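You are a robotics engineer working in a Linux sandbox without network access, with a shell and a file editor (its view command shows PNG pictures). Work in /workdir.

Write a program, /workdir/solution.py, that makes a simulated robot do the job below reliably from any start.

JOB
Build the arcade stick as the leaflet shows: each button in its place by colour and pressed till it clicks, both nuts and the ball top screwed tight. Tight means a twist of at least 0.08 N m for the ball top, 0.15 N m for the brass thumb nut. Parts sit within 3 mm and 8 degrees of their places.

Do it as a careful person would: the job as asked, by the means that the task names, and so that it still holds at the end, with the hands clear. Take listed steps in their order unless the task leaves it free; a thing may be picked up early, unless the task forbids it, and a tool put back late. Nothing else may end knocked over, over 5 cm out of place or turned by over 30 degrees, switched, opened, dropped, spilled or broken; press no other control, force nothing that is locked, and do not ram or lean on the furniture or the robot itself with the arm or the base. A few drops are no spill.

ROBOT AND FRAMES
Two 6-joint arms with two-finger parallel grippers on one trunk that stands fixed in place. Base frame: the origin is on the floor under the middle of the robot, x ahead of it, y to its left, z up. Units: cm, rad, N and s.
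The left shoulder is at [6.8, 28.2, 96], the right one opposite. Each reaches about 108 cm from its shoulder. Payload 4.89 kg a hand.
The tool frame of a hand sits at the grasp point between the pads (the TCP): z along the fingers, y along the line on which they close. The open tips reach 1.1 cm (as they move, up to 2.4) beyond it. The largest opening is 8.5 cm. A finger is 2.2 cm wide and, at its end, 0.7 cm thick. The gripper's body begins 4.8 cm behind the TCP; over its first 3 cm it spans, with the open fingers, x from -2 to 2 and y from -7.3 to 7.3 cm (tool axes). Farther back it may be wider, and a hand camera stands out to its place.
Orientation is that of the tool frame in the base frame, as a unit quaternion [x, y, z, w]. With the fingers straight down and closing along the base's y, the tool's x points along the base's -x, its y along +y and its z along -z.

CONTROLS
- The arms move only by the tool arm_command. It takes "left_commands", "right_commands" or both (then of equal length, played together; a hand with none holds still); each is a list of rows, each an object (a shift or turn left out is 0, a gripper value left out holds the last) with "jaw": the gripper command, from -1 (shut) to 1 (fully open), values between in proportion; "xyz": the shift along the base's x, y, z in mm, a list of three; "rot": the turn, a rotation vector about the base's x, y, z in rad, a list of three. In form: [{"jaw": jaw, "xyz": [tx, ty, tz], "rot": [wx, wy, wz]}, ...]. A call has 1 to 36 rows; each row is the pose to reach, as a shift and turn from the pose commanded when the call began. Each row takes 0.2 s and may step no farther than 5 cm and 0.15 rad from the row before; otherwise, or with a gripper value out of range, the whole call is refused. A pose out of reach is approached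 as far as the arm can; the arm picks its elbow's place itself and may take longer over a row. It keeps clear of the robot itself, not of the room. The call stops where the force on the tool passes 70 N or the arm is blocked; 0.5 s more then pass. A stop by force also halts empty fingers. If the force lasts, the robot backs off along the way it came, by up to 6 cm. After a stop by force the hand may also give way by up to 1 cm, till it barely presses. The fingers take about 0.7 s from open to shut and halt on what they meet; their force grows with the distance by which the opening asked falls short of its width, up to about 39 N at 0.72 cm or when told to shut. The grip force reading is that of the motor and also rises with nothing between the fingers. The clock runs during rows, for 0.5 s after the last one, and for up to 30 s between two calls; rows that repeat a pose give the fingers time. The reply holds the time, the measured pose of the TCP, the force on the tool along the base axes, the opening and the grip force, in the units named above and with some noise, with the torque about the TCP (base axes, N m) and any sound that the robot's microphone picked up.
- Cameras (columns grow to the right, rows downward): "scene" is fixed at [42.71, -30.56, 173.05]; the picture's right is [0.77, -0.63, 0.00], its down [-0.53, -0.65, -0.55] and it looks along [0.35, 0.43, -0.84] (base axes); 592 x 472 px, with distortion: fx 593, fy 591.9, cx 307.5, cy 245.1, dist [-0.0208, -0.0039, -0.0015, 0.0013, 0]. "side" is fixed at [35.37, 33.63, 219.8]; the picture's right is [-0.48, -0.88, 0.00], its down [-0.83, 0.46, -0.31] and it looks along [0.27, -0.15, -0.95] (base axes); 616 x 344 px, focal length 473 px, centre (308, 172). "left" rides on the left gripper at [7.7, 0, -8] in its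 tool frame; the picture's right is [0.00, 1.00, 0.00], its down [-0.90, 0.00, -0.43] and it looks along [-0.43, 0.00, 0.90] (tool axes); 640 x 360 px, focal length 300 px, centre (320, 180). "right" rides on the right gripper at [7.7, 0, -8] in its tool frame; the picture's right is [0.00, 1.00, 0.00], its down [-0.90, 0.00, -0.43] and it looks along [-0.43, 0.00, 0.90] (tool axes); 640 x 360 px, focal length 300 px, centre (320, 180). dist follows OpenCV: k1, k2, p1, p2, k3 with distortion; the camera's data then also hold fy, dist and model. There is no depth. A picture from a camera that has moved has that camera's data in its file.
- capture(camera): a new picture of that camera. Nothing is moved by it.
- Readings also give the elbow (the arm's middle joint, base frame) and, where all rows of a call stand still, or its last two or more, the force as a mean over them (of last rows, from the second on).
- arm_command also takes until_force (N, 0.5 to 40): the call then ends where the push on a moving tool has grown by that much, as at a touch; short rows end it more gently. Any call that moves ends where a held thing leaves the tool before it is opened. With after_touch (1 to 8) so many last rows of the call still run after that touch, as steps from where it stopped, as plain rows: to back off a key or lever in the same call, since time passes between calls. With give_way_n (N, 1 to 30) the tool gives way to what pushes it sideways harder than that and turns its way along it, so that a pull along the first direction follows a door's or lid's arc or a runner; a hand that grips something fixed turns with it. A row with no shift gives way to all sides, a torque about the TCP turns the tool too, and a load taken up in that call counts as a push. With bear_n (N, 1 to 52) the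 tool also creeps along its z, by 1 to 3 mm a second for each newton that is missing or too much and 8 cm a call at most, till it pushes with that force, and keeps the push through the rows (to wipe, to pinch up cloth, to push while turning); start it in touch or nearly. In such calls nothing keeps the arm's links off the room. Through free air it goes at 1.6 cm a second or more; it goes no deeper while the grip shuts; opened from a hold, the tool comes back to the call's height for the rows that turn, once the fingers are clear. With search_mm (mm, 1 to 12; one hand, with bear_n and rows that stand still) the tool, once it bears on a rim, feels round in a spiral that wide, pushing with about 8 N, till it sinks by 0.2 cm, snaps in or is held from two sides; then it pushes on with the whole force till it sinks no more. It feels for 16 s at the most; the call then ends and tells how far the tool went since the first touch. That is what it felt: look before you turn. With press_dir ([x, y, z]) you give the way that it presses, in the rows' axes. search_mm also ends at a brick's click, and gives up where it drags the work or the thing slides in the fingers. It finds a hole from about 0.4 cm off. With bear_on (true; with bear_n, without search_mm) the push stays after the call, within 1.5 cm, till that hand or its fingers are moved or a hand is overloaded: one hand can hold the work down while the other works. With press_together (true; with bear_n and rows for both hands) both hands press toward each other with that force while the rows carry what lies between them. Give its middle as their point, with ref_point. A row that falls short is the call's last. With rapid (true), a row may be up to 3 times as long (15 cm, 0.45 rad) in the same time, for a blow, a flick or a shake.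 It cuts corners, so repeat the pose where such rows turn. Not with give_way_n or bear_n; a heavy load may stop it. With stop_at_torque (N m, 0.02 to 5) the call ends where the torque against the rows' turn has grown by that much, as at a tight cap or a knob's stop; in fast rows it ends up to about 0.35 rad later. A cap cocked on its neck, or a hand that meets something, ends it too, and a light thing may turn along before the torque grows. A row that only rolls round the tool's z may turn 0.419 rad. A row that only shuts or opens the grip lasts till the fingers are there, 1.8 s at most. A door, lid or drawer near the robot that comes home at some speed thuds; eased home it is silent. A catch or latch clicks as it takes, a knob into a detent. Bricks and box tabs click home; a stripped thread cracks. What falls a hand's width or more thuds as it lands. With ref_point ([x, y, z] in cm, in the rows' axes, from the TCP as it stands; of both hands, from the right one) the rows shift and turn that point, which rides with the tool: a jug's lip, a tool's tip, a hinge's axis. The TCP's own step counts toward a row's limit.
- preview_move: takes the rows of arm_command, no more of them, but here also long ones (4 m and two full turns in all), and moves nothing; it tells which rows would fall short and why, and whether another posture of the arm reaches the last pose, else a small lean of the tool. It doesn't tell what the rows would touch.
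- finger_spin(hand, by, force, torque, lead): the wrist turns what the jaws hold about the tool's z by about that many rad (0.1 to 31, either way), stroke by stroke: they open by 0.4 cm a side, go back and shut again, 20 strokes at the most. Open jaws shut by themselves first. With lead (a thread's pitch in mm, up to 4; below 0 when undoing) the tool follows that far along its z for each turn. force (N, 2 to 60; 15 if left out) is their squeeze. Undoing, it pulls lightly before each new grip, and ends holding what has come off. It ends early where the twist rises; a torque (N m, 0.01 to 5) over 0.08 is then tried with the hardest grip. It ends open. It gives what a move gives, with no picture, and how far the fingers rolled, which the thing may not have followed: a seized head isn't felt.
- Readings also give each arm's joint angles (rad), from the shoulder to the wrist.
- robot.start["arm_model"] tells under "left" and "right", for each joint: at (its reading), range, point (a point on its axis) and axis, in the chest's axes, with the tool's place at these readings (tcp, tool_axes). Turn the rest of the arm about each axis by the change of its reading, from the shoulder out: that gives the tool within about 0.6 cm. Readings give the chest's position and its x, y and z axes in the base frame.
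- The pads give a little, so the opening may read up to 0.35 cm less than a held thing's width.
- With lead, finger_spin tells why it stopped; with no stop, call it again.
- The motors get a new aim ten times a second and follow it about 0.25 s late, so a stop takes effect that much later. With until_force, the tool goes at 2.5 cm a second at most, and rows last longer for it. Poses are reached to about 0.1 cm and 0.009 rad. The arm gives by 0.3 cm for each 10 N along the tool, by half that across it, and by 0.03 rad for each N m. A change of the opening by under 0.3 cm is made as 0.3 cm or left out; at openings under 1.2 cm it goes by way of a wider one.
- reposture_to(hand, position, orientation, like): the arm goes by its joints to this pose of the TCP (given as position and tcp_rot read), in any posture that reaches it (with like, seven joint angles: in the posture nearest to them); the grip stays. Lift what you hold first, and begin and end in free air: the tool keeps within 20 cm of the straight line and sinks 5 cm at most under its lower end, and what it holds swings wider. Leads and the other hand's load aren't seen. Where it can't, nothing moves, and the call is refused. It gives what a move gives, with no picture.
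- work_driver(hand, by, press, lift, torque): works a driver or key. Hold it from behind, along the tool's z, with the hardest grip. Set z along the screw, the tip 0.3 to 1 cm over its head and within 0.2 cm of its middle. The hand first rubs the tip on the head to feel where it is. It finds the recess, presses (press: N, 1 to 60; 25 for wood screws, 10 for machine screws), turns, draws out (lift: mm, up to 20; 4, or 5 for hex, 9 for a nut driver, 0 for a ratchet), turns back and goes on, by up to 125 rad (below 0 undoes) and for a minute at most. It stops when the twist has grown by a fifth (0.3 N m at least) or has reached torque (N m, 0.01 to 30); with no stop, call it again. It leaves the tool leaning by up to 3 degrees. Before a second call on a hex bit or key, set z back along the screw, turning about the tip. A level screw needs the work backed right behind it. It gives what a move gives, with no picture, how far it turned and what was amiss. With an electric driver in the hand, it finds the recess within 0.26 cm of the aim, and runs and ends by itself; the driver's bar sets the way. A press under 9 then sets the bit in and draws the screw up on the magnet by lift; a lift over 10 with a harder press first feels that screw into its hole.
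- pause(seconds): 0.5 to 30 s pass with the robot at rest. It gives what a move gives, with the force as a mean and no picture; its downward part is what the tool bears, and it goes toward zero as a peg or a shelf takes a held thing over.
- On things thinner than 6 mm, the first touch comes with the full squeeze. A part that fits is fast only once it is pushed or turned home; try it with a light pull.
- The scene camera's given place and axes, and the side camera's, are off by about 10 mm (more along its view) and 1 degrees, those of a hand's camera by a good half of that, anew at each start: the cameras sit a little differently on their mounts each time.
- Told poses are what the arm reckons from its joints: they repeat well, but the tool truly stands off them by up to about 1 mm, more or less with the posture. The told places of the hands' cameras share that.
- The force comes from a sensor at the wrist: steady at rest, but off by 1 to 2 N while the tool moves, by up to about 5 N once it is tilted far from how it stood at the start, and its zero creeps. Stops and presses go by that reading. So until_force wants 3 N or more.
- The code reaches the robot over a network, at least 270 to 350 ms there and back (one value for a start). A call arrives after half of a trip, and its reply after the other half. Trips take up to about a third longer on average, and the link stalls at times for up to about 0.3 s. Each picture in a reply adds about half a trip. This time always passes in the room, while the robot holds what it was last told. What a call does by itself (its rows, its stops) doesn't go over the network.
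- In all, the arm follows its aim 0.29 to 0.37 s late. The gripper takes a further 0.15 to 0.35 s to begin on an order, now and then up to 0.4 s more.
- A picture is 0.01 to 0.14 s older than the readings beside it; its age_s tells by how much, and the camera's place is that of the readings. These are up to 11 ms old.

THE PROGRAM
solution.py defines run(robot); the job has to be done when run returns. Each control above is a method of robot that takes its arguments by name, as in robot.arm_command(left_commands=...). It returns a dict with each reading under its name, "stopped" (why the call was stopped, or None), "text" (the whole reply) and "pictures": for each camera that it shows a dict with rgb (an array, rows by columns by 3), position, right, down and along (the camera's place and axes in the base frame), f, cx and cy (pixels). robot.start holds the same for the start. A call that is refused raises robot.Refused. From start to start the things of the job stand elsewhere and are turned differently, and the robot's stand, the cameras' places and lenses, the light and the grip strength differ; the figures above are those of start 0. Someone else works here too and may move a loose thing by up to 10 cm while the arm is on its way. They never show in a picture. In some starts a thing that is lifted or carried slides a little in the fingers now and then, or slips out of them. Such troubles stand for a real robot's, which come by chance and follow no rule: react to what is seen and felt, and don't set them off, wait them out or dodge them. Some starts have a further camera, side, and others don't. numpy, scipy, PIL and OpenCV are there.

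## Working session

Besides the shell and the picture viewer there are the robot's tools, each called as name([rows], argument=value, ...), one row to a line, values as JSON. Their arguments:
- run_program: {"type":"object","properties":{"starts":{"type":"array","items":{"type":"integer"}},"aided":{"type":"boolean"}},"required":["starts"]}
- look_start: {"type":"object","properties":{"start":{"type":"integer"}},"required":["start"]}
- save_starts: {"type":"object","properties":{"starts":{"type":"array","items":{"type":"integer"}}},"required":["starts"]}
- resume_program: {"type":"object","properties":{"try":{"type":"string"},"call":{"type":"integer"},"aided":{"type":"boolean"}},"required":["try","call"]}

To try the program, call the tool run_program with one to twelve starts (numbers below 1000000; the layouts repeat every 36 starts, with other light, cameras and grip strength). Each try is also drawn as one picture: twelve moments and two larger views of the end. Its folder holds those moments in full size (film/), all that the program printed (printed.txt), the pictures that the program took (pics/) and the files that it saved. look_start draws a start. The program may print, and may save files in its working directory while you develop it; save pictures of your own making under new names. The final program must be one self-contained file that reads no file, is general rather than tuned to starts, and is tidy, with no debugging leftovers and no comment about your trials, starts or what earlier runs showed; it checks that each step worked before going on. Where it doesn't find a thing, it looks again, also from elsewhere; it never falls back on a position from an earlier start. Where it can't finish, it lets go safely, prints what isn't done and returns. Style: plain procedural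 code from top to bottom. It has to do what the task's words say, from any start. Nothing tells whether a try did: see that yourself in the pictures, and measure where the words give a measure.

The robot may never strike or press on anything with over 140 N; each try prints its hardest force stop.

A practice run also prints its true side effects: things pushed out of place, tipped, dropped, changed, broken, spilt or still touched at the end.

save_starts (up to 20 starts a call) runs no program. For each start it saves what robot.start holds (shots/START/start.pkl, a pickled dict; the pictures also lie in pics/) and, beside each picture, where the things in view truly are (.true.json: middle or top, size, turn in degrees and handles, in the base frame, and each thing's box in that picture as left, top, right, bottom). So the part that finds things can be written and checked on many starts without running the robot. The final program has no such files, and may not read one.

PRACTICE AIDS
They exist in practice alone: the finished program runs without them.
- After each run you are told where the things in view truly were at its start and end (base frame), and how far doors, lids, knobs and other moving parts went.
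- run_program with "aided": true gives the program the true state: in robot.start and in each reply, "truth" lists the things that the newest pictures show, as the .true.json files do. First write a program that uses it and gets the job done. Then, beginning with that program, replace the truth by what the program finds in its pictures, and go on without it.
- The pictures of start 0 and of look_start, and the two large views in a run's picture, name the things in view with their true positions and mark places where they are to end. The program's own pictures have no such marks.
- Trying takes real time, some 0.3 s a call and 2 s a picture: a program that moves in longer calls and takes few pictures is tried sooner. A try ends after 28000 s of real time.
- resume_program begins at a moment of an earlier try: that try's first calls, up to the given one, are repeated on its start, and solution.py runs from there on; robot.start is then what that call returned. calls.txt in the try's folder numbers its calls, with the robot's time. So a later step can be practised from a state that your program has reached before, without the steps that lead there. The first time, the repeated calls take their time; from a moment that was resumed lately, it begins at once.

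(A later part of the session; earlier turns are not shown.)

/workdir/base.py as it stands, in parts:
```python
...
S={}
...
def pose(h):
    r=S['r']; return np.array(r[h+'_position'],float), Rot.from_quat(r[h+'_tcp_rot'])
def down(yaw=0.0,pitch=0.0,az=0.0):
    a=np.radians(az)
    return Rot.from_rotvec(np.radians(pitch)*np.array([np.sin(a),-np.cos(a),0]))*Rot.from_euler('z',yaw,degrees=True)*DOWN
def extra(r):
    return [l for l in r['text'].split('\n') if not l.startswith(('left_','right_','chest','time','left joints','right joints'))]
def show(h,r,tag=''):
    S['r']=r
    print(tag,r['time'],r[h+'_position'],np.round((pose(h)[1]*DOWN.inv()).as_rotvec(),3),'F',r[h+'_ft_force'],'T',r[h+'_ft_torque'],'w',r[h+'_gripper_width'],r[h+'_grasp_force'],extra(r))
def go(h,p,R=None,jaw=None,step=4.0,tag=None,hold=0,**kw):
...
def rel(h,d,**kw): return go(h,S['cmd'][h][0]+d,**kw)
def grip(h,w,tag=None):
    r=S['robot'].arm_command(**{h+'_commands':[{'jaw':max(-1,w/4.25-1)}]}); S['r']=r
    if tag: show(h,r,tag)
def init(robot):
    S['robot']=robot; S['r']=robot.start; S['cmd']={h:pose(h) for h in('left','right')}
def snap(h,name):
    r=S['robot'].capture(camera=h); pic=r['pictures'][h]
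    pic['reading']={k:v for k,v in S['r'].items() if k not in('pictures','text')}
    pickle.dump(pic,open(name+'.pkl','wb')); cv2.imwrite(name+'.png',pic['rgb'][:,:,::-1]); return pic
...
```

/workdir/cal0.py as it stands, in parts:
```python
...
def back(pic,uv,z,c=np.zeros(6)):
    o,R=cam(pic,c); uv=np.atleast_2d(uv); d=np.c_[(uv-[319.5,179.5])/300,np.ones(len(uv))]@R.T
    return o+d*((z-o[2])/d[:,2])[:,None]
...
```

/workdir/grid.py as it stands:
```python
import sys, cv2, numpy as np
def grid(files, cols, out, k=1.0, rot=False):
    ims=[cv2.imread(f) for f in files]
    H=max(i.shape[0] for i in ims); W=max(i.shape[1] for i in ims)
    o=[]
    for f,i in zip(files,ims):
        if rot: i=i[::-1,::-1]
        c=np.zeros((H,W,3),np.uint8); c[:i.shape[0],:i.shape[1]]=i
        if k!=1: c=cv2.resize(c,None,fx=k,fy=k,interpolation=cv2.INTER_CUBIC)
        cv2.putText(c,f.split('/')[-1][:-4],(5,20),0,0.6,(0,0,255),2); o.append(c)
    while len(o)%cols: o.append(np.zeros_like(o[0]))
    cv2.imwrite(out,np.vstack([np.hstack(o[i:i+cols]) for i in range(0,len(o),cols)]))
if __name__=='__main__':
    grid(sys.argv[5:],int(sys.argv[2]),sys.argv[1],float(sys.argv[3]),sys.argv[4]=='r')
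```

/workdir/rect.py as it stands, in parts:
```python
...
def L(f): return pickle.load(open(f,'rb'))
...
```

run_program(starts=[0])

```text
start 0: the program ran to its end; ended at 62 s after 38 calls; force stops 0; side effects: none; picture: runs/007_start0/film.png
truly, at the start (base frame, cm): arcade stick case middle [86.4, 20.0, 78.9], turned -90.0 degrees; lever unit middle [65.6, 60.1, 79.8], turned -164.0 degrees; button panel middle [87.4, 51.0, 78.0], turned -90.0 degrees; shaft sleeve middle [70.6, 32.9, 77.7], turned 31.0 degrees; dust washer middle [68.9, 23.5, 77.9], turned -90.0 degrees; arcade button middle [94.5, -17.3, 77.1], turned -135.0 degrees; arcade button middle [76.5, 0.5, 77.1], turned 100.0 degrees; arcade button middle [94.4, -0.5, 77.1], turned -90.0 degrees; arcade button middle [83.4, -12.1, 77.1], turned -88.0 degrees; arcade button middle [79.4, -7.3, 77.1], turned -90.0 degrees; arcade button middle [86.9, -7.3, 77.1], turned -90.0 degrees; arcade button middle [89.7, -28.8, 76.6], turned 17.0 degrees; arcade button middle [94.4, -7.3, 77.1], turned -90.0 degrees; small arcade button middle [100.9, -9.7, 77.1], turned 14.0 degrees; small arcade button middle [86.9, -0.5, 77.1], turned -90.0 degrees; ball top middle [68.9, 18.0, 78.3], turned -90.0 degrees
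truly, at the end (base frame, cm): arcade stick case middle [86.4, 20.0, 78.9], turned -90.0 degrees; lever unit middle [85.8, 27.8, 80.6], turned -90.0 degrees; button panel middle [86.4, 20.0, 81.0], turned -90.0 degrees; shaft sleeve middle [70.6, 32.9, 77.7], turned 31.0 degrees; dust washer middle [68.9, 23.5, 77.9], turned -90.0 degrees; arcade button middle [94.5, -17.3, 77.1], turned -135.0 degrees; arcade button middle [76.5, 0.5, 77.1], turned 100.0 degrees; arcade button middle [94.4, -0.5, 77.1], turned -90.0 degrees; arcade button middle [83.4, -12.1, 77.1], turned -88.0 degrees; arcade button middle [79.4, -7.3, 77.1], turned -90.0 degrees; arcade button middle [86.9, -7.3, 77.1], turned -90.0 degrees; arcade button middle [89.7, -28.8, 76.6], turned 17.0 degrees; arcade button middle [94.4, -7.3, 77.1], turned -90.0 degrees; small arcade button middle [100.9, -9.7, 77.1], turned 14.0 degrees; small arcade button middle [86.9, -0.5, 77.1], turned -90.0 degrees; ball top middle [68.9, 18.0, 78.3], turned -90.0 degrees
at lever 6.1 [65.59, 60.11, 79.91] [-0.004 -0.004  0.275] F [0.2, 0.4, 0.3] T [-0.05, 0.01, 0.01] w 7.06 0.0 []
grip 8.7 [65.61, 60.11, 79.95] [ 0.002 -0.002  0.275] F [0.5, -0.1, 0.7] T [-0.1, -0.1, -0.01] w 4.99 38.5 []
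lift 10.8 [65.61, 60.13, 90.01] [0.004 0.    0.277] F [-0.4, 0.5, -2.2] T [-0.07, -0.06, -0.02] w 4.99 39.2 []
over 17.6 [85.78, 27.83, 83.0] [0.002 0.002 1.571] F [-0.2, 0.2, -1.5] T [-0.02, -0.04, 0.01] w 4.99 38.9 []
down 21.1 [85.82, 27.82, 80.76] [ 0.    -0.004  1.571] F [0.3, 0.4, 0.3] T [-0.02, 0.03, -0.01] w 4.99 38.3 ["stopped in row 12 (left hand): the force on the tool changed by as much as was asked; the commanded pose now lies on the row's line, as far along as the tool got"]
bear 23.9 [85.84, 27.82, 80.73] [-0.002 -0.007  1.568] F [-5.3, 1.0, 21.6] T [-0.11, 0.09, -0.15] w 4.99 39.0 []
open 26.4 [85.83, 27.81, 80.72] [ 0.    -0.004  1.571] F [0.1, 0.1, 0.4] T [-0.01, 0.01, 0.0] w 6.04 0.1 []
pre 32.9 [85.17, 52.13, 88.71] [0.004 0.004 1.571] F [0.0, -0.1, 0.6] T [0.01, -0.01, -0.01] w 2.96 0.0 []
over 34.3 [85.17, 52.08, 80.71] [0.004 0.004 1.571] F [0.4, 0.4, 0.2] T [-0.06, 0.05, 0.01] w 2.96 0.1 []
in 38.2 [85.15, 52.08, 77.95] [0.004 0.004 1.571] F [-0.1, -0.1, 1.2] T [-0.03, 0.0, 0.01] w 2.96 0.0 []
grip 40.4 [85.18, 52.04, 78.04] [0.002 0.002 1.571] F [0.8, -0.4, 1.8] T [-0.02, -0.17, 0.0] w 0.94 38.9 []
lift1 42.3 [85.12, 52.08, 78.96] [0.004 0.004 1.571] F [-0.1, 0.3, -1.7] T [-0.05, 0.05, -0.02] w 0.94 38.9 []
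lift 44.5 [85.18, 52.11, 86.93] [0.004 0.004 1.571] F [-0.2, 0.7, -2.3] T [-0.11, -0.01, -0.01] w 0.94 38.3 []
over 48.0 [84.17, 21.07, 86.95] [0.    0.011 1.571] F [0.2, 0.8, -1.8] T [-0.1, 0.08, -0.01] w 0.94 38.9 []
over 49.7 [84.16, 21.09, 82.91] [0.    0.011 1.571] F [-0.6, 0.1, -1.4] T [-0.01, -0.04, 0.0] w 0.94 39.0 []
down 53.7 [84.16, 21.12, 81.04] [0.002 0.004 1.571] F [0.0, 0.1, 0.3] T [-0.1, -0.07, -0.02] w 0.94 39.0 ["stopped in row 13 (left hand): the force on the tool changed by as much as was asked; the commanded pose now lies on the row's line, as far along as the tool got"]
open 56.0 [84.16, 21.13, 81.04] [0.002 0.004 1.571] F [0.0, 0.2, 0.8] T [-0.03, -0.01, 0.0] w 2.85 0.1 []
```

```bash
cd /workdir; cd $(ls -d runs/* | tail -1); pwd; python3 ../../grid.py ../../v/g.png 3 1 r lev0.png lev2.png lev3.png pan0.png pan2.png pan4.png pan6.png pan7.png pan9.png; tail -3 calls.txt
```

```text
/workdir/runs/007_start0
36 57.9 s capture
37 61.8 s arm_command
38 62.2 s capture
```

View /workdir/v/g.png

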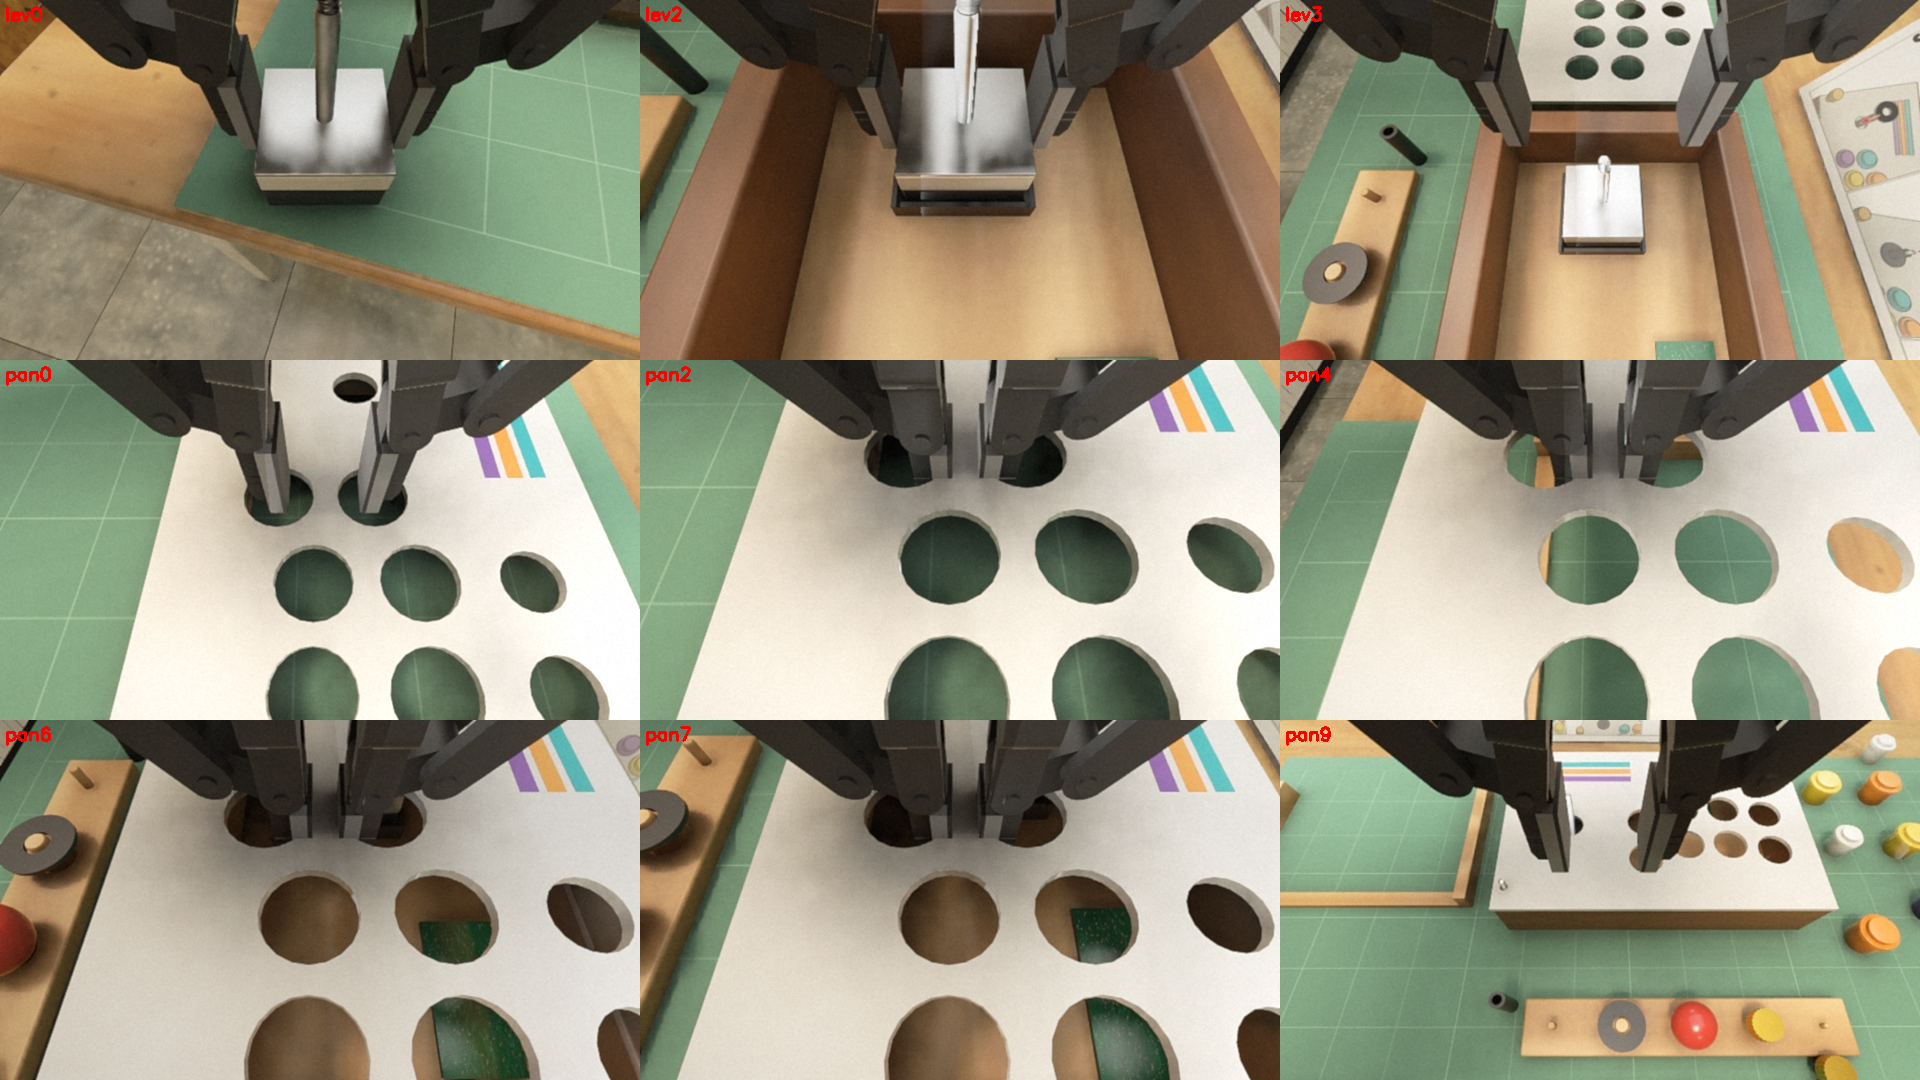

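```bash
cd /workdir; python3 - <<'EOF'
from rect import *
c=np.array([0.2455, 0.8006, -0.1588, 0.0095, -0.0032, 0.0054]); d='runs/005_start0/'
P=lambda n:L(d+n+'.pkl')
print(back(P('s4'),[639-(995-640),359-(935-720)],77.6,c), back(P('s3'),[639-359,359-(932-720)],77.6,c), back(P('s4'),[639-(890-640),359-(866-720)],78.6,c))
EOF
cat base.py > solution.py; cat >> solution.py <<'EOF'
def sync(h): S['cmd'][h]=pose(h)
def up(h,d=8):
    rel(h,[0,0,d],tag='up'); sync(h)
def run(robot):
    init(robot); h='left'
    R=down(0)
    go(h,[68.9,12.5,90],R); grip(h,4)
    go(h,[68.9,12.5,80.03],tag='at nut'); grip(h,0,'grip'); snap(h,'n0')
    rel(h,[0,0,10])
    go(h,[79.4,33.1,90]); go(h,[79.4,33.1,86.6],tag='over'); snap(h,'n1')
    go(h,[79.4,33.1,84.0],step=0.1,until_force=4,tag='touch'); snap(h,'n2')
    for k in range(3):
        r=robot.finger_spin(hand=h,by=20,force=15,torque=0.2,lead=0.8); show(h,r,'spin'); snap(h,f'n3{k}')
    sync(h); up(h); snap(h,'n4')
    # orange button
    go(h,[76.5,0.5,90],R); grip(h,5)
    go(h,[76.5,0.5,80.0],tag='at btn'); grip(h,0,'grip'); snap(h,'b0')
    rel(h,[0,0,10]); go(h,[87.7,17.3,89]); go(h,[87.7,17.3,86.2],tag='over'); snap(h,'b1')
    go(h,[87.7,17.3,83.5],step=0.1,until_force=5,tag='touch'); snap(h,'b2')
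    grip(h,4.2,'open'); rel(h,[0,0,3]); snap(h,'b3'); grip(h,0)
    go(h,[87.7,17.3,83.0],step=0.2,until_force=5,tag='touch')
    go(h,[87.7,17.3,82.5],step=0.1,until_force=40,tag='press')
    up(h,4); grip(h,8.5); snap(h,'b4')
EOF
```

```text
[[65.60239613  7.33528165 77.6       ]] [[65.6241274   7.30648101 77.6       ]] [[69.01770359 12.55805972 78.6       ]]
```

resume_program(try="007_start0", call=37)

```text
start 0: the program ran to its end; ended at 288 s after 39 calls; force stops 0; side effects: none; picture: runs/008_start0/film.png
truly, at the start (base frame, cm): arcade stick case middle [86.4, 20.0, 78.9], turned -90.0 degrees; lever unit middle [65.6, 60.1, 79.8], turned -164.0 degrees; button panel middle [87.4, 51.0, 78.0], turned -90.0 degrees; shaft sleeve middle [70.6, 32.9, 77.7], turned 31.0 degrees; dust washer middle [68.9, 23.5, 77.9], turned -90.0 degrees; arcade button middle [94.5, -17.3, 77.1], turned -135.0 degrees; arcade button middle [76.5, 0.5, 77.1], turned 100.0 degrees; arcade button middle [94.4, -0.5, 77.1], turned -90.0 degrees; arcade button middle [83.4, -12.1, 77.1], turned -88.0 degrees; arcade button middle [79.4, -7.3, 77.1], turned -90.0 degrees; arcade button middle [86.9, -7.3, 77.1], turned -90.0 degrees; arcade button middle [89.7, -28.8, 76.6], turned 17.0 degrees; arcade button middle [94.4, -7.3, 77.1], turned -90.0 degrees; small arcade button middle [100.9, -9.7, 77.1], turned 14.0 degrees; small arcade button middle [86.9, -0.5, 77.1], turned -90.0 degrees; ball top middle [68.9, 18.0, 78.3], turned -90.0 degrees
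truly, at the end (base frame, cm): arcade stick case middle [86.4, 20.0, 78.9], turned -90.0 degrees; lever unit middle [85.8, 27.8, 80.6], turned -90.0 degrees; button panel middle [86.4, 20.0, 81.0], turned -90.0 degrees; shaft sleeve middle [70.6, 32.9, 77.7], turned 31.0 degrees; dust washer middle [68.9, 23.5, 77.9], turned -90.0 degrees; arcade button middle [94.5, -17.3, 77.1], turned -135.0 degrees; arcade button middle [87.7, 17.3, 80.5], turned 95.0 degrees; arcade button middle [94.4, -0.5, 77.1], turned -90.0 degrees; arcade button middle [83.4, -12.1, 77.1], turned -88.0 degrees; arcade button middle [79.4, -7.3, 77.1], turned -90.0 degrees; arcade button middle [86.9, -7.3, 77.1], turned -90.0 degrees; arcade button middle [89.7, -28.8, 76.6], turned 17.0 degrees; arcade button middle [94.4, -7.3, 77.1], turned -90.0 degrees; small arcade button middle [100.9, -9.7, 77.1], turned 14.0 degrees; small arcade button middle [86.9, -0.5, 77.1], turned -90.0 degrees; ball top middle [68.9, 18.0, 78.3], turned -90.0 degrees
at nut 66.8 [68.92, 12.48, 80.0] [0.002 0.002 0.002] F [0.3, 0.3, 0.2] T [-0.04, 0.03, 0.01] w 4.06 0.1 []
grip 68.7 [68.9, 12.49, 80.03] [0.002 0.    0.002] F [-0.2, 0.3, 0.9] T [-0.04, -0.04, 0.0] w 2.38 38.8 []
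over 74.5 [79.45, 33.07, 86.59] [0.002 0.    0.002] F [-0.1, -0.2, 0.0] T [0.02, -0.02, 0.01] w 2.38 39.2 []
touch 79.3 [79.41, 33.09, 85.11] [0.002 0.002 0.002] F [-0.3, 0.5, 1.1] T [-0.05, -0.03, 0.0] w 2.38 38.8 ["stopped in row 17 (left hand): the force on the tool changed by as much as was asked; the commanded pose now lies on the row's line, as far along as the tool got"]
spin 145.2 [79.39, 33.1, 84.93] [-0.014 -0.016 -2.616] F [0.1, -0.1, 0.4] T [0.0, 0.01, -0.01] w 3.51 0.1 ['fingers rolled: 18.326', 'strokes: 7']
spin 210.7 [79.42, 33.08, 84.72] [-0.008 -0.003 -2.613] F [0.2, 0.3, 1.1] T [-0.05, 0.02, 0.0] w 3.51 0.0 ['fingers rolled: 15.708', 'strokes: 6']
spin 247.0 [79.36, 33.05, 84.66] [-0.01   0.008  0.637] F [0.4, 0.2, 0.2] T [-0.02, 0.04, -0.01] w 3.47 0.1 ['fingers rolled: 3.927', 'strokes: 4', 'stopped: the twist at the wrist rose to the torque asked for']
up 248.9 [79.37, 33.08, 92.69] [-0.01   0.008  0.637] F [0.1, 0.4, 1.0] T [-0.04, 0.01, -0.02] w 3.43 0.2 []
at btn 255.5 [76.45, 0.48, 79.97] [ 0.     0.    -0.002] F [-0.2, 0.6, 0.8] T [-0.08, -0.05, 0.01] w 5.03 0.0 []
grip 257.8 [76.44, 0.49, 79.99] [-0.002  0.    -0.002] F [-0.2, 0.6, 1.0] T [-0.1, -0.05, 0.0] w 3.28 38.2 []
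over 263.5 [87.68, 17.24, 86.15] [-0.002  0.    -0.002] F [0.4, 0.5, 0.8] T [-0.07, 0.05, 0.01] w 3.28 38.7 []
touch 267.6 [87.67, 17.28, 85.33] [ 0.     0.    -0.002] F [-0.1, 0.9, 1.6] T [-0.06, 0.0, 0.0] w 3.28 38.8 ["stopped in row 13 (left hand): the force on the tool changed by as much as was asked; the commanded pose now lies on the row's line, as far along as the tool got"]
open 269.6 [87.67, 17.27, 85.35] [-0.002  0.    -0.002] F [0.1, 0.5, 1.3] T [-0.06, 0.0, 0.0] w 4.17 0.0 []
touch 278.4 [87.71, 17.25, 84.6] [-0.002  0.    -0.002] F [0.2, 0.5, 1.5] T [-0.05, 0.02, 0.01] w 0.0 28.7 ["stopped in row 21 (left hand): the force on the tool changed by as much as was asked; the commanded pose now lies on the row's line, as far along as the tool got"]
press 283.9 [87.67, 17.27, 84.46] [-0.002 -0.008 -0.002] F [-5.0, 0.7, 36.0] T [0.0, 0.24, 0.02] w 0.0 29.1 ['heard: snap']
up 285.2 [87.66, 17.32, 86.42] [-0.002  0.    -0.002] F [0.6, 0.5, -0.1] T [-0.06, 0.08, -0.02] w 0.0 31.7 []
```

```bash
cd /workdir; cd $(ls -d runs/* | tail -1); pwd; python3 ../../grid.py ../../v/g.png 3 1 r n0.png n1.png n2.png n4.png b0.png b1.png b2.png b3.png b4.png; tail -3 calls.txt
```

```text
/workdir/runs/008_start0
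74 285.2 s arm_command
75 287.2 s arm_command
76 287.6 s capture
```

View /workdir/v/g.png

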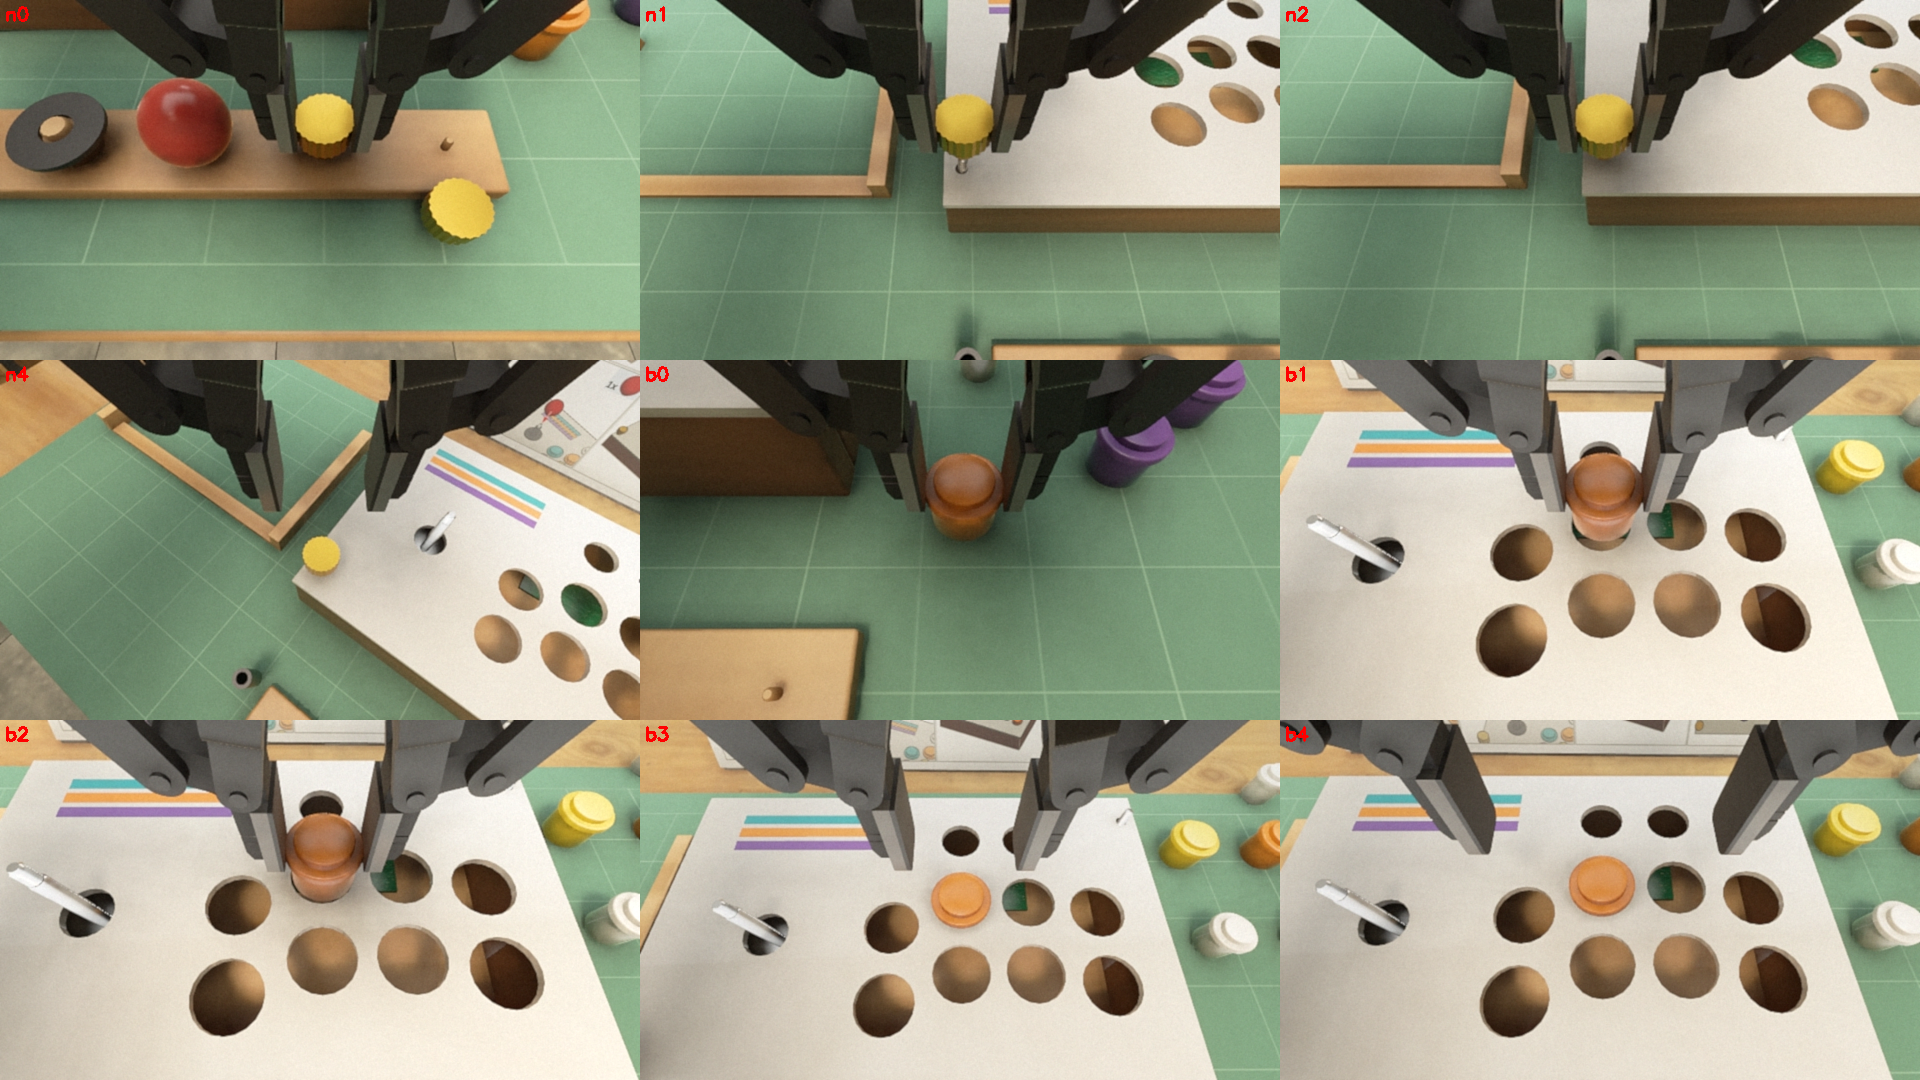

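```bash
cd /workdir; cat base.py > solution.py; cat >> solution.py <<'EOF'
def sync(h): S['cmd'][h]=pose(h)
def up(h,d=8):
    rel(h,[0,0,d]); sync(h)
def run(robot):
    init(robot); h='left'
    R=down(0)
    go(h,[70.6,32.9,90],R); grip(h,3)
    go(h,[70.6,32.9,81.05],tag='at sleeve'); grip(h,0,'grip'); snap(h,'s0')
    rel(h,[0,0,12]); go(h,[85.8,27.8,92]); go(h,[85.8,27.8,90.8],tag='over'); snap(h,'s1')
    go(h,[85.8,27.8,84.8],step=0.15,until_force=4,tag='touch'); grip(h,2.5); up(h)
    go(h,[68.9,23.5,90]); grip(h,5); go(h,[68.9,23.5,79.9],tag='at washer'); grip(h,0,'grip'); snap(h,'w0')
    rel(h,[0,0,12]); go(h,[85.8,27.8,90]); go(h,[85.8,27.8,87.5],tag='over'); snap(h,'w1')
    go(h,[85.8,27.8,83.2],step=0.15,until_force=4,tag='touch'); grip(h,5); up(h); snap(h,'w2')
    go(h,[68.9,18,90]); grip(h,5); go(h,[68.9,18,79.7],tag='at ball'); grip(h,0,'grip'); snap(h,'b0')
    rel(h,[0,0,12]); go(h,[85.8,27.8,91]); go(h,[85.8,27.8,89],tag='over'); snap(h,'b1')
    go(h,[85.8,27.8,86],step=0.1,until_force=4,tag='touch')
    for k in range(5):
        r=robot.finger_spin(hand=h,by=20,force=15,torque=0.12,lead=1.0); show(h,r,'spin')
        if 'twist' in r['text']: break
    sync(h); grip(h,0,'grip')
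    p,Q=S['cmd'][h]
    go(h,p,Rot.from_euler('z',-0.3)*Q,stop_at_torque=0.12,tag='twist'); show(h,robot.pause(seconds=1),'pause')
    grip(h,5); up(h); go(h,[75,25,95],R); snap(h,'b2')
    # far nut, leaning
    az=-20; L=18
    R=down(az,L,az); z=R.apply([0,0,1]); g=1.7
    nut=np.array([65.6,7.3,77.05]); 
    grip(h,4); go(h,nut-z*g+[0,0,10],R); go(h,nut-z*g,tag='at nut'); grip(h,0,'grip'); snap(h,'n0')
    rel(h,[0,0,12]); st=np.array([93.4,6.9,82.2+1.45])
    go(h,st-z*g+[0,0,2],tag='over'); go(h,st-z*g+[0,0,0.7],tag='over'); snap(h,'n1')
    go(h,st-z*g-[0,0,1],step=0.1,until_force=4,tag='touch'); snap(h,'n2')
    print(robot.preview_move(left_commands=[{'rot':[0,0,a]} for a in (0.3,0.6,0.8,1.0,0,-0.3,-0.6,-0.8,-1.0)])['text'])
EOF
```

```text
(no output)
```

resume_program(try="008_start0", call=75)

```text
start 0: the program crashed; ended at 302 s after 10 calls; force stops 0; side effects: stick sleeve is still touched; picture: runs/009_start0/film.png
truly, at the start (base frame, cm): arcade stick case middle [86.4, 20.0, 78.9], turned -90.0 degrees; lever unit middle [65.6, 60.1, 79.8], turned -164.0 degrees; button panel middle [87.4, 51.0, 78.0], turned -90.0 degrees; shaft sleeve middle [70.6, 32.9, 77.7], turned 31.0 degrees; dust washer middle [68.9, 23.5, 77.9], turned -90.0 degrees; arcade button middle [94.5, -17.3, 77.1], turned -135.0 degrees; arcade button middle [76.5, 0.5, 77.1], turned 100.0 degrees; arcade button middle [94.4, -0.5, 77.1], turned -90.0 degrees; arcade button middle [83.4, -12.1, 77.1], turned -88.0 degrees; arcade button middle [79.4, -7.3, 77.1], turned -90.0 degrees; arcade button middle [86.9, -7.3, 77.1], turned -90.0 degrees; arcade button middle [89.7, -28.8, 76.6], turned 17.0 degrees; arcade button middle [94.4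, -7.3, 77.1], turned -90.0 degrees; small arcade button middle [100.9, -9.7, 77.1], turned 14.0 degrees; small arcade button middle [86.9, -0.5, 77.1], turned -90.0 degrees; ball top middle [68.9, 18.0, 78.3], turned -90.0 degrees
truly, at the end (base frame, cm): arcade stick case middle [86.4, 20.0, 78.9], turned -90.0 degrees; lever unit middle [85.8, 27.8, 80.6], turned -90.0 degrees; button panel middle [86.4, 20.0, 81.0], turned -90.0 degrees; shaft sleeve middle [85.8, 27.8, 87.5], turned 31.0 degrees; dust washer middle [68.9, 23.5, 77.9], turned -90.0 degrees; arcade button middle [94.5, -17.3, 77.1], turned -135.0 degrees; arcade button middle [87.7, 17.3, 80.5], turned 95.0 degrees; arcade button middle [94.4, -0.5, 77.1], turned -90.0 degrees; arcade button middle [83.4, -12.1, 77.1], turned -88.0 degrees; arcade button middle [79.4, -7.3, 77.1], turned -90.0 degrees; arcade button middle [86.9, -7.3, 77.1], turned -90.0 degrees; arcade button middle [89.7, -28.8, 76.6], turned 17.0 degrees; arcade button middle [94.4, -7.3, 77.1], turned -90.0 degrees; small arcade button middle [100.9, -9.7, 77.1], turned 14.0 degrees; small arcade button middle [86.9, -0.5, 77.1], turned -90.0 degrees; ball top middle [68.9, 18.0, 78.3], turned -90.0 degrees
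at sleeve 293.3 [70.62, 32.95, 81.09] [-0.002  0.    -0.002] F [-0.3, 0.6, 1.3] T [-0.08, -0.04, 0.01] w 2.96 0.0 []
grip 295.2 [70.62, 32.96, 81.06] [ 0.     0.    -0.002] F [0.0, 0.2, 1.0] T [-0.02, -0.01, 0.01] w 1.21 38.8 []
over 300.6 [85.81, 27.83, 90.79] [-0.002  0.    -0.002] F [0.6, 0.4, 1.0] T [-0.06, 0.07, -0.02] w 1.21 39.3 []
Traceback (most recent call last):
  File "solution.py", line 53, in run
    go(h,[85.8,27.8,84.8],step=0.15,until_force=4,tag='touch'); grip(h,2.5); up(h)
    ~~^^^^^^^^^^^^^^^^^^^^^^^^^^^^^^^^^^^^^^^^^^^^^^^^^^^^^^^^
  File "solution.py", line 24, in go
    r=robot.arm_command(**{h+'_commands':rows},**kw)
Refused: the rows must be a list of 1 to 36 entries
```

```bash
cd /workdir; sed -i 's/go(h,\[85.8,27.8,84.8\],step=0.15/go(h,[85.8,27.8,84.8],step=0.2/' solution.py
```

```text
(no output)
```

resume_program(try="008_start0", call=75)

```text
start 0: the program ran to its end; ended at 557 s after 57 calls; force stops 0; side effects: stick nut2 is still touched; picture: runs/010_start0/film.png
truly, at the start (base frame, cm): arcade stick case middle [86.4, 20.0, 78.9], turned -90.0 degrees; lever unit middle [65.6, 60.1, 79.8], turned -164.0 degrees; button panel middle [87.4, 51.0, 78.0], turned -90.0 degrees; shaft sleeve middle [70.6, 32.9, 77.7], turned 31.0 degrees; dust washer middle [68.9, 23.5, 77.9], turned -90.0 degrees; arcade button middle [94.5, -17.3, 77.1], turned -135.0 degrees; arcade button middle [76.5, 0.5, 77.1], turned 100.0 degrees; arcade button middle [94.4, -0.5, 77.1], turned -90.0 degrees; arcade button middle [83.4, -12.1, 77.1], turned -88.0 degrees; arcade button middle [79.4, -7.3, 77.1], turned -90.0 degrees; arcade button middle [86.9, -7.3, 77.1], turned -90.0 degrees; arcade button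 middle [89.7, -28.8, 76.6], turned 17.0 degrees; arcade button middle [94.4, -7.3, 77.1], turned -90.0 degrees; small arcade button middle [100.9, -9.7, 77.1], turned 14.0 degrees; small arcade button middle [86.9, -0.5, 77.1], turned -90.0 degrees; ball top middle [68.9, 18.0, 78.3], turned -90.0 degrees
truly, at the end (base frame, cm): arcade stick case middle [86.4, 20.0, 78.9], turned -90.0 degrees; lever unit middle [85.8, 27.8, 80.6], turned -89.0 degrees; button panel middle [86.3, 20.0, 81.0], turned -90.0 degrees; shaft sleeve middle [85.8, 27.7, 81.7], turned 31.0 degrees; dust washer middle [85.7, 27.8, 81.3], turned -90.0 degrees; arcade button middle [94.5, -17.3, 77.1], turned -135.0 degrees; arcade button middle [87.6, 17.3, 80.5], turned 95.0 degrees; arcade button middle [94.4, -0.5, 77.1], turned -90.0 degrees; arcade button middle [83.4, -12.1, 77.1], turned -88.0 degrees; arcade button middle [79.4, -7.3, 77.1], turned -90.0 degrees; arcade button middle [86.9, -7.3, 77.1], turned -90.0 degrees; arcade button middle [89.7, -28.8, 76.6], turned 17.0 degrees; arcade button middle [94.4, -7.3, 77.1], turned -90.0 degrees; small arcade button middle [100.9, -9.7, 77.1], turned 14.0 degrees; small arcade button middle [86.9, -0.5, 77.1], turned -90.0 degrees; ball top middle [85.8, 27.8, 85.8], turned -87.0 degrees
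 0.4, 2.2] T [-0.03, 0.03, 0.01] w 3.78 38.8 ["stopped in row 29 (left hand): the force on the tool changed by as much as was asked; the commanded pose now lies on the row's line, as far along as the tool got"]
at ball 339.9 [68.9, 18.02, 79.74] [ 0.    -0.002 -0.002] F [0.6, 0.2, 0.9] T [-0.01, 0.06, 0.0] w 4.95 0.0 []
grip 342.3 [68.9, 18.01, 79.73] [ 0.    -0.002 -0.002] F [0.5, 0.2, 1.6] T [0.01, 0.03, 0.0] w 3.47 39.1 []
over 347.7 [85.82, 27.78, 89.04] [ 0.    -0.002 -0.002] F [0.2, 0.5, 0.4] T [-0.07, 0.02, 0.0] w 3.47 38.9 []
touch 352.1 [85.8, 27.77, 87.72] [ 0.    -0.002 -0.002] F [0.4, -0.3, 1.1] T [0.03, 0.04, 0.0] w 3.47 38.6 ["stopped in row 15 (left hand): the force on the tool changed by as much as was asked; the commanded pose now lies on the row's line, as far along as the tool got"]
spin 421.4 [85.85, 27.82, 87.67] [-0.003 -0.019 -2.618] F [0.3, 0.0, 1.2] T [0.0, 0.03, -0.01] w 4.95 0.0 ['fingers rolled: 18.326', 'strokes: 7']
spin 490.2 [85.78, 27.94, 87.78] [-0.005 -0.014 -2.618] F [0.7, 0.2, 1.0] T [-0.02, 0.08, 0.0] w 4.99 0.0 ['fingers rolled: 15.708', 'strokes: 6']
spin 527.3 [85.78, 27.91, 87.9] [-0.026 -0.008 -0.108] F [0.7, 0.1, 0.7] T [-0.01, 0.08, -0.01] w 5.07 0.0 ['fingers rolled: 3.578', 'strokes: 4', 'stopped: the twist at the wrist rose to the torque asked for']
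grip 529.6 [85.78, 27.91, 87.92] [-0.026 -0.008 -0.108] F [0.8, -0.1, 1.3] T [0.03, 0.12, 0.0] w 3.39 39.0 []
twist 531.0 [85.78, 27.88, 87.92] [-0.028 -0.008 -0.174] F [0.2, 0.4, 1.0] T [-0.06, 0.04, -0.15] w 3.39 38.7 ['stopped in row 3 (left hand): the torque grew by the amount asked; the commanded pose is now the measured one']
pause 532.8 [85.78, 27.88, 87.92] [-0.026 -0.008 -0.17 ] F [0.4, 0.2, 1.2] T [-0.04, 0.05, -0.15] w 3.39 38.5 []
at nut 544.1 [65.13, 7.5, 78.72] [-0.063 -0.309 -0.339] F [1.5, 0.9, 1.8] T [-0.04, 0.23, -0.02] w 3.98 0.4 []
grip 546.0 [65.12, 7.53, 78.78] [-0.061 -0.311 -0.339] F [1.3, 1.8, 2.4] T [-0.05, 0.19, -0.03] w 2.3 38.5 []
over 550.8 [92.91, 7.04, 87.32] [-0.061 -0.311 -0.339] F [1.4, -0.1, 0.6] T [0.02, 0.21, -0.02] w 2.3 38.6 []
over 552.0 [92.91, 7.03, 85.95] [-0.061 -0.311 -0.339] F [1.6, 0.5, 0.3] T [-0.05, 0.24, -0.03] w 2.3 39.1 []
touch 556.0 [92.9, 7.06, 84.87] [-0.061 -0.311 -0.339] F [0.0, 0.9, -0.1] T [0.01, 0.2, -0.03] w 2.3 38.7 ["stopped in row 13 (left hand): the force on the tool changed by as much as was asked; the commanded pose now lies on the row's line, as far along as the tool got"]
every row is in reach
```

```bash
cd /workdir; cd $(ls -d runs/* | tail -1); pwd; head -9 printed.txt | cut -c1-170; python3 ../../grid.py ../../v/g.png 3 1 r s0.png s1.png w0.png w1.png b0.png b1.png b2.png n0.png n1.png; tail -3 calls.txt; grep -n spin calls.txt
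```

```text
/workdir/runs/010_start0
at sleeve 293.3 [70.62, 32.95, 81.09] [-0.002  0.    -0.002] F [-0.3, 0.6, 1.3] T [-0.08, -0.04, 0.01] w 2.96 0.0 []
grip 295.2 [70.62, 32.96, 81.06] [ 0.     0.    -0.002] F [0.0, 0.2, 1.0] T [-0.02, -0.01, 0.01] w 1.21 38.8 []
over 300.6 [85.8, 27.83, 90.78] [-0.002  0.    -0.002] F [0.4, 0.5, 1.2] T [-0.06, 0.04, 0.0] w 1.21 39.3 []
touch 308.1 [85.78, 27.79, 85.04] [ 0.     0.    -0.002] F [-0.3, 0.4, 4.7] T [-0.05, 0.06, 0.01] w 1.21 38.8 []
at washer 316.6 [68.95, 23.5, 79.92] [ 0.     0.    -0.002] F [0.4, 0.1, 0.9] T [-0.01, 0.04, 0.0] w 4.95 0.0 []
grip 318.4 [68.86, 23.55, 79.97] [ 0.    -0.002 -0.002] F [0.1, 0.4, 1.0] T [-0.06, 0.0, 0.01] w 3.78 38.5 []
over 323.8 [85.81, 27.82, 87.58] [ 0.    -0.002 -0.002] F [0.4, -0.2, 1.2] T [0.04, 0.05, 0.02] w 3.78 39.1 []
touch 331.1 [85.81, 27.8, 83.48] [ 0.    -0.002 -0.002] F [0.1, 0.4, 2.2] T [-0.03, 0.03, 0.01] w 3.78 38.8 ["stopped in row 29 (left hand): the force on the tool changed
at ball 339.9 [68.9, 18.02, 79.74] [ 0.    -0.002 -0.002] F [0.6, 0.2, 0.9] T [-0.01, 0.06, 0.0] w 4.95 0.0 []
130 556.0 s arm_command
131 556.3 s capture
132 556.9 s preview_move
49:49 145.2 s finger_spin
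51:51 210.7 s finger_spin
53:53 247.0 s finger_spin
111:111 421.4 s finger_spin
112:112 490.2 s finger_spin
113:113 527.3 s finger_spin
```

View /workdir/v/g.png

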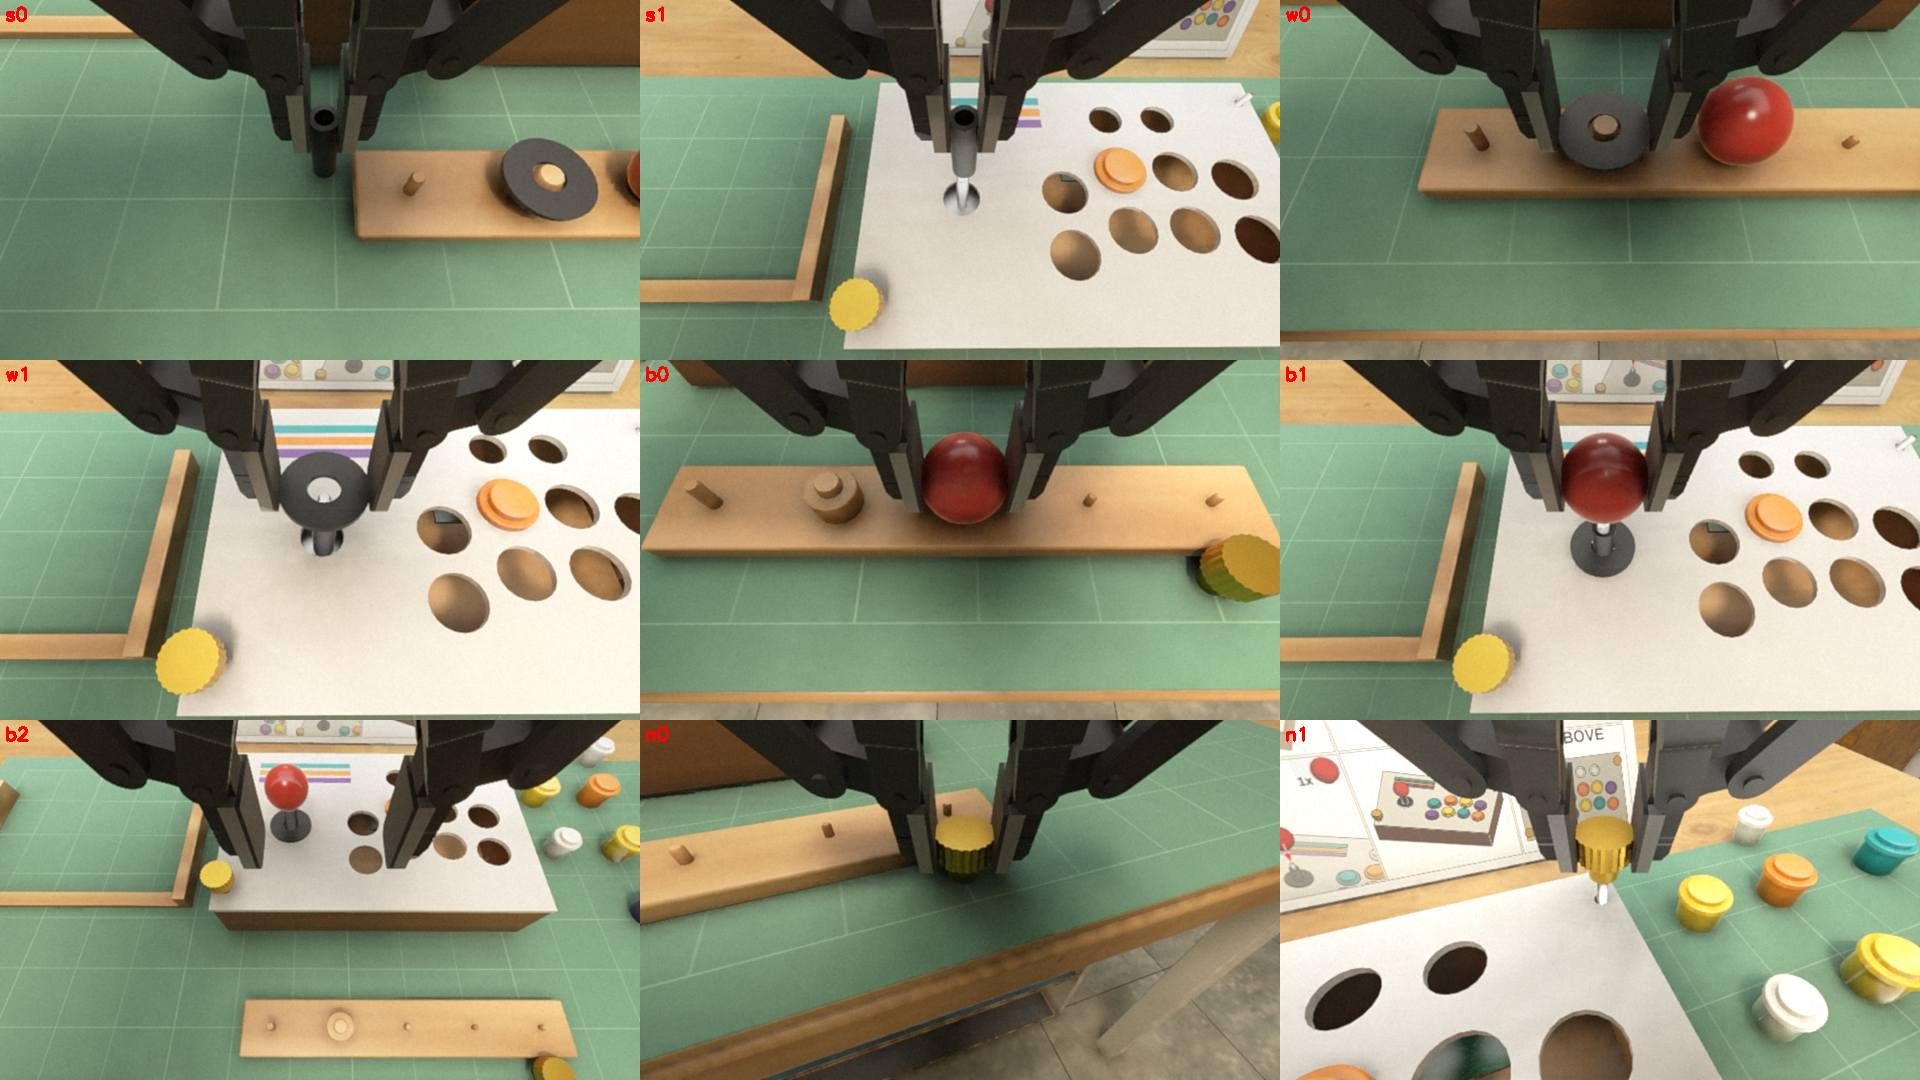

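```bash
cd /workdir
cat base.py > solution.py; cat >> solution.py <<'EOF'
def run(robot):
    init(robot); h='left'
    g=1.7; az=-20; L=18
    def place(a,z):
        R=Rot.from_euler('z',a)*down(az,L,az)
        return np.array([93.4,6.9,z])-R.apply([0,0,g]),R
    def rows(seq):
        p0,R0=S['cmd'][h]; out=[]
        for a,z,j in seq:
            p,R=place(a,z); out.append({'xyz':list((p-p0)*10),'rot':list((R*R0.inv()).as_rotvec()),'jaw':j})
        return out
    A=0.85; z=83.2; op=3.2/4.25-1
    seq=[(a,z,-1) for a in np.linspace(0,-A,7)[1:]]
    r=robot.arm_command(left_commands=rows(seq)); S['cmd'][h]=place(-A,z); show(h,r,'first')
    for k in range(32):
        seq=[(-A,z,op)]+[(a,z,op) for a in np.linspace(-A,A,13)[1:]]+[(A,z,op)]
        r=robot.arm_command(left_commands=rows(seq)); S['cmd'][h]=place(A,z)
        if k%8==0: snap(h,f'k{k}')
        grip(h,0); t0=S['r']['left_ft_torque'][2]; w=S['r']['left_gripper_width']
        z2=z-0.08*2*A/6.283
        seq=[(a,zz,-1) for a,zz in zip(np.linspace(A,-A,13)[1:],np.linspace(z,z2,13)[1:])]
        r=robot.arm_command(left_commands=rows(seq),stop_at_torque=0.2); S['cmd'][h]=place(-A,z2); z=z2; S['r']=r
        print(k,r['time'],round(z,2),w,r['left_gripper_width'],r['left_ft_force'],t0,r['left_ft_torque'][2],extra(r))
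        if r['stopped']: break
    show(h,robot.pause(seconds=1)); S['cmd'][h]=pose(h)
    grip(h,4); rel(h,[-3,0,3]); snap(h,'end')
EOF
```

```text
(no output)
```

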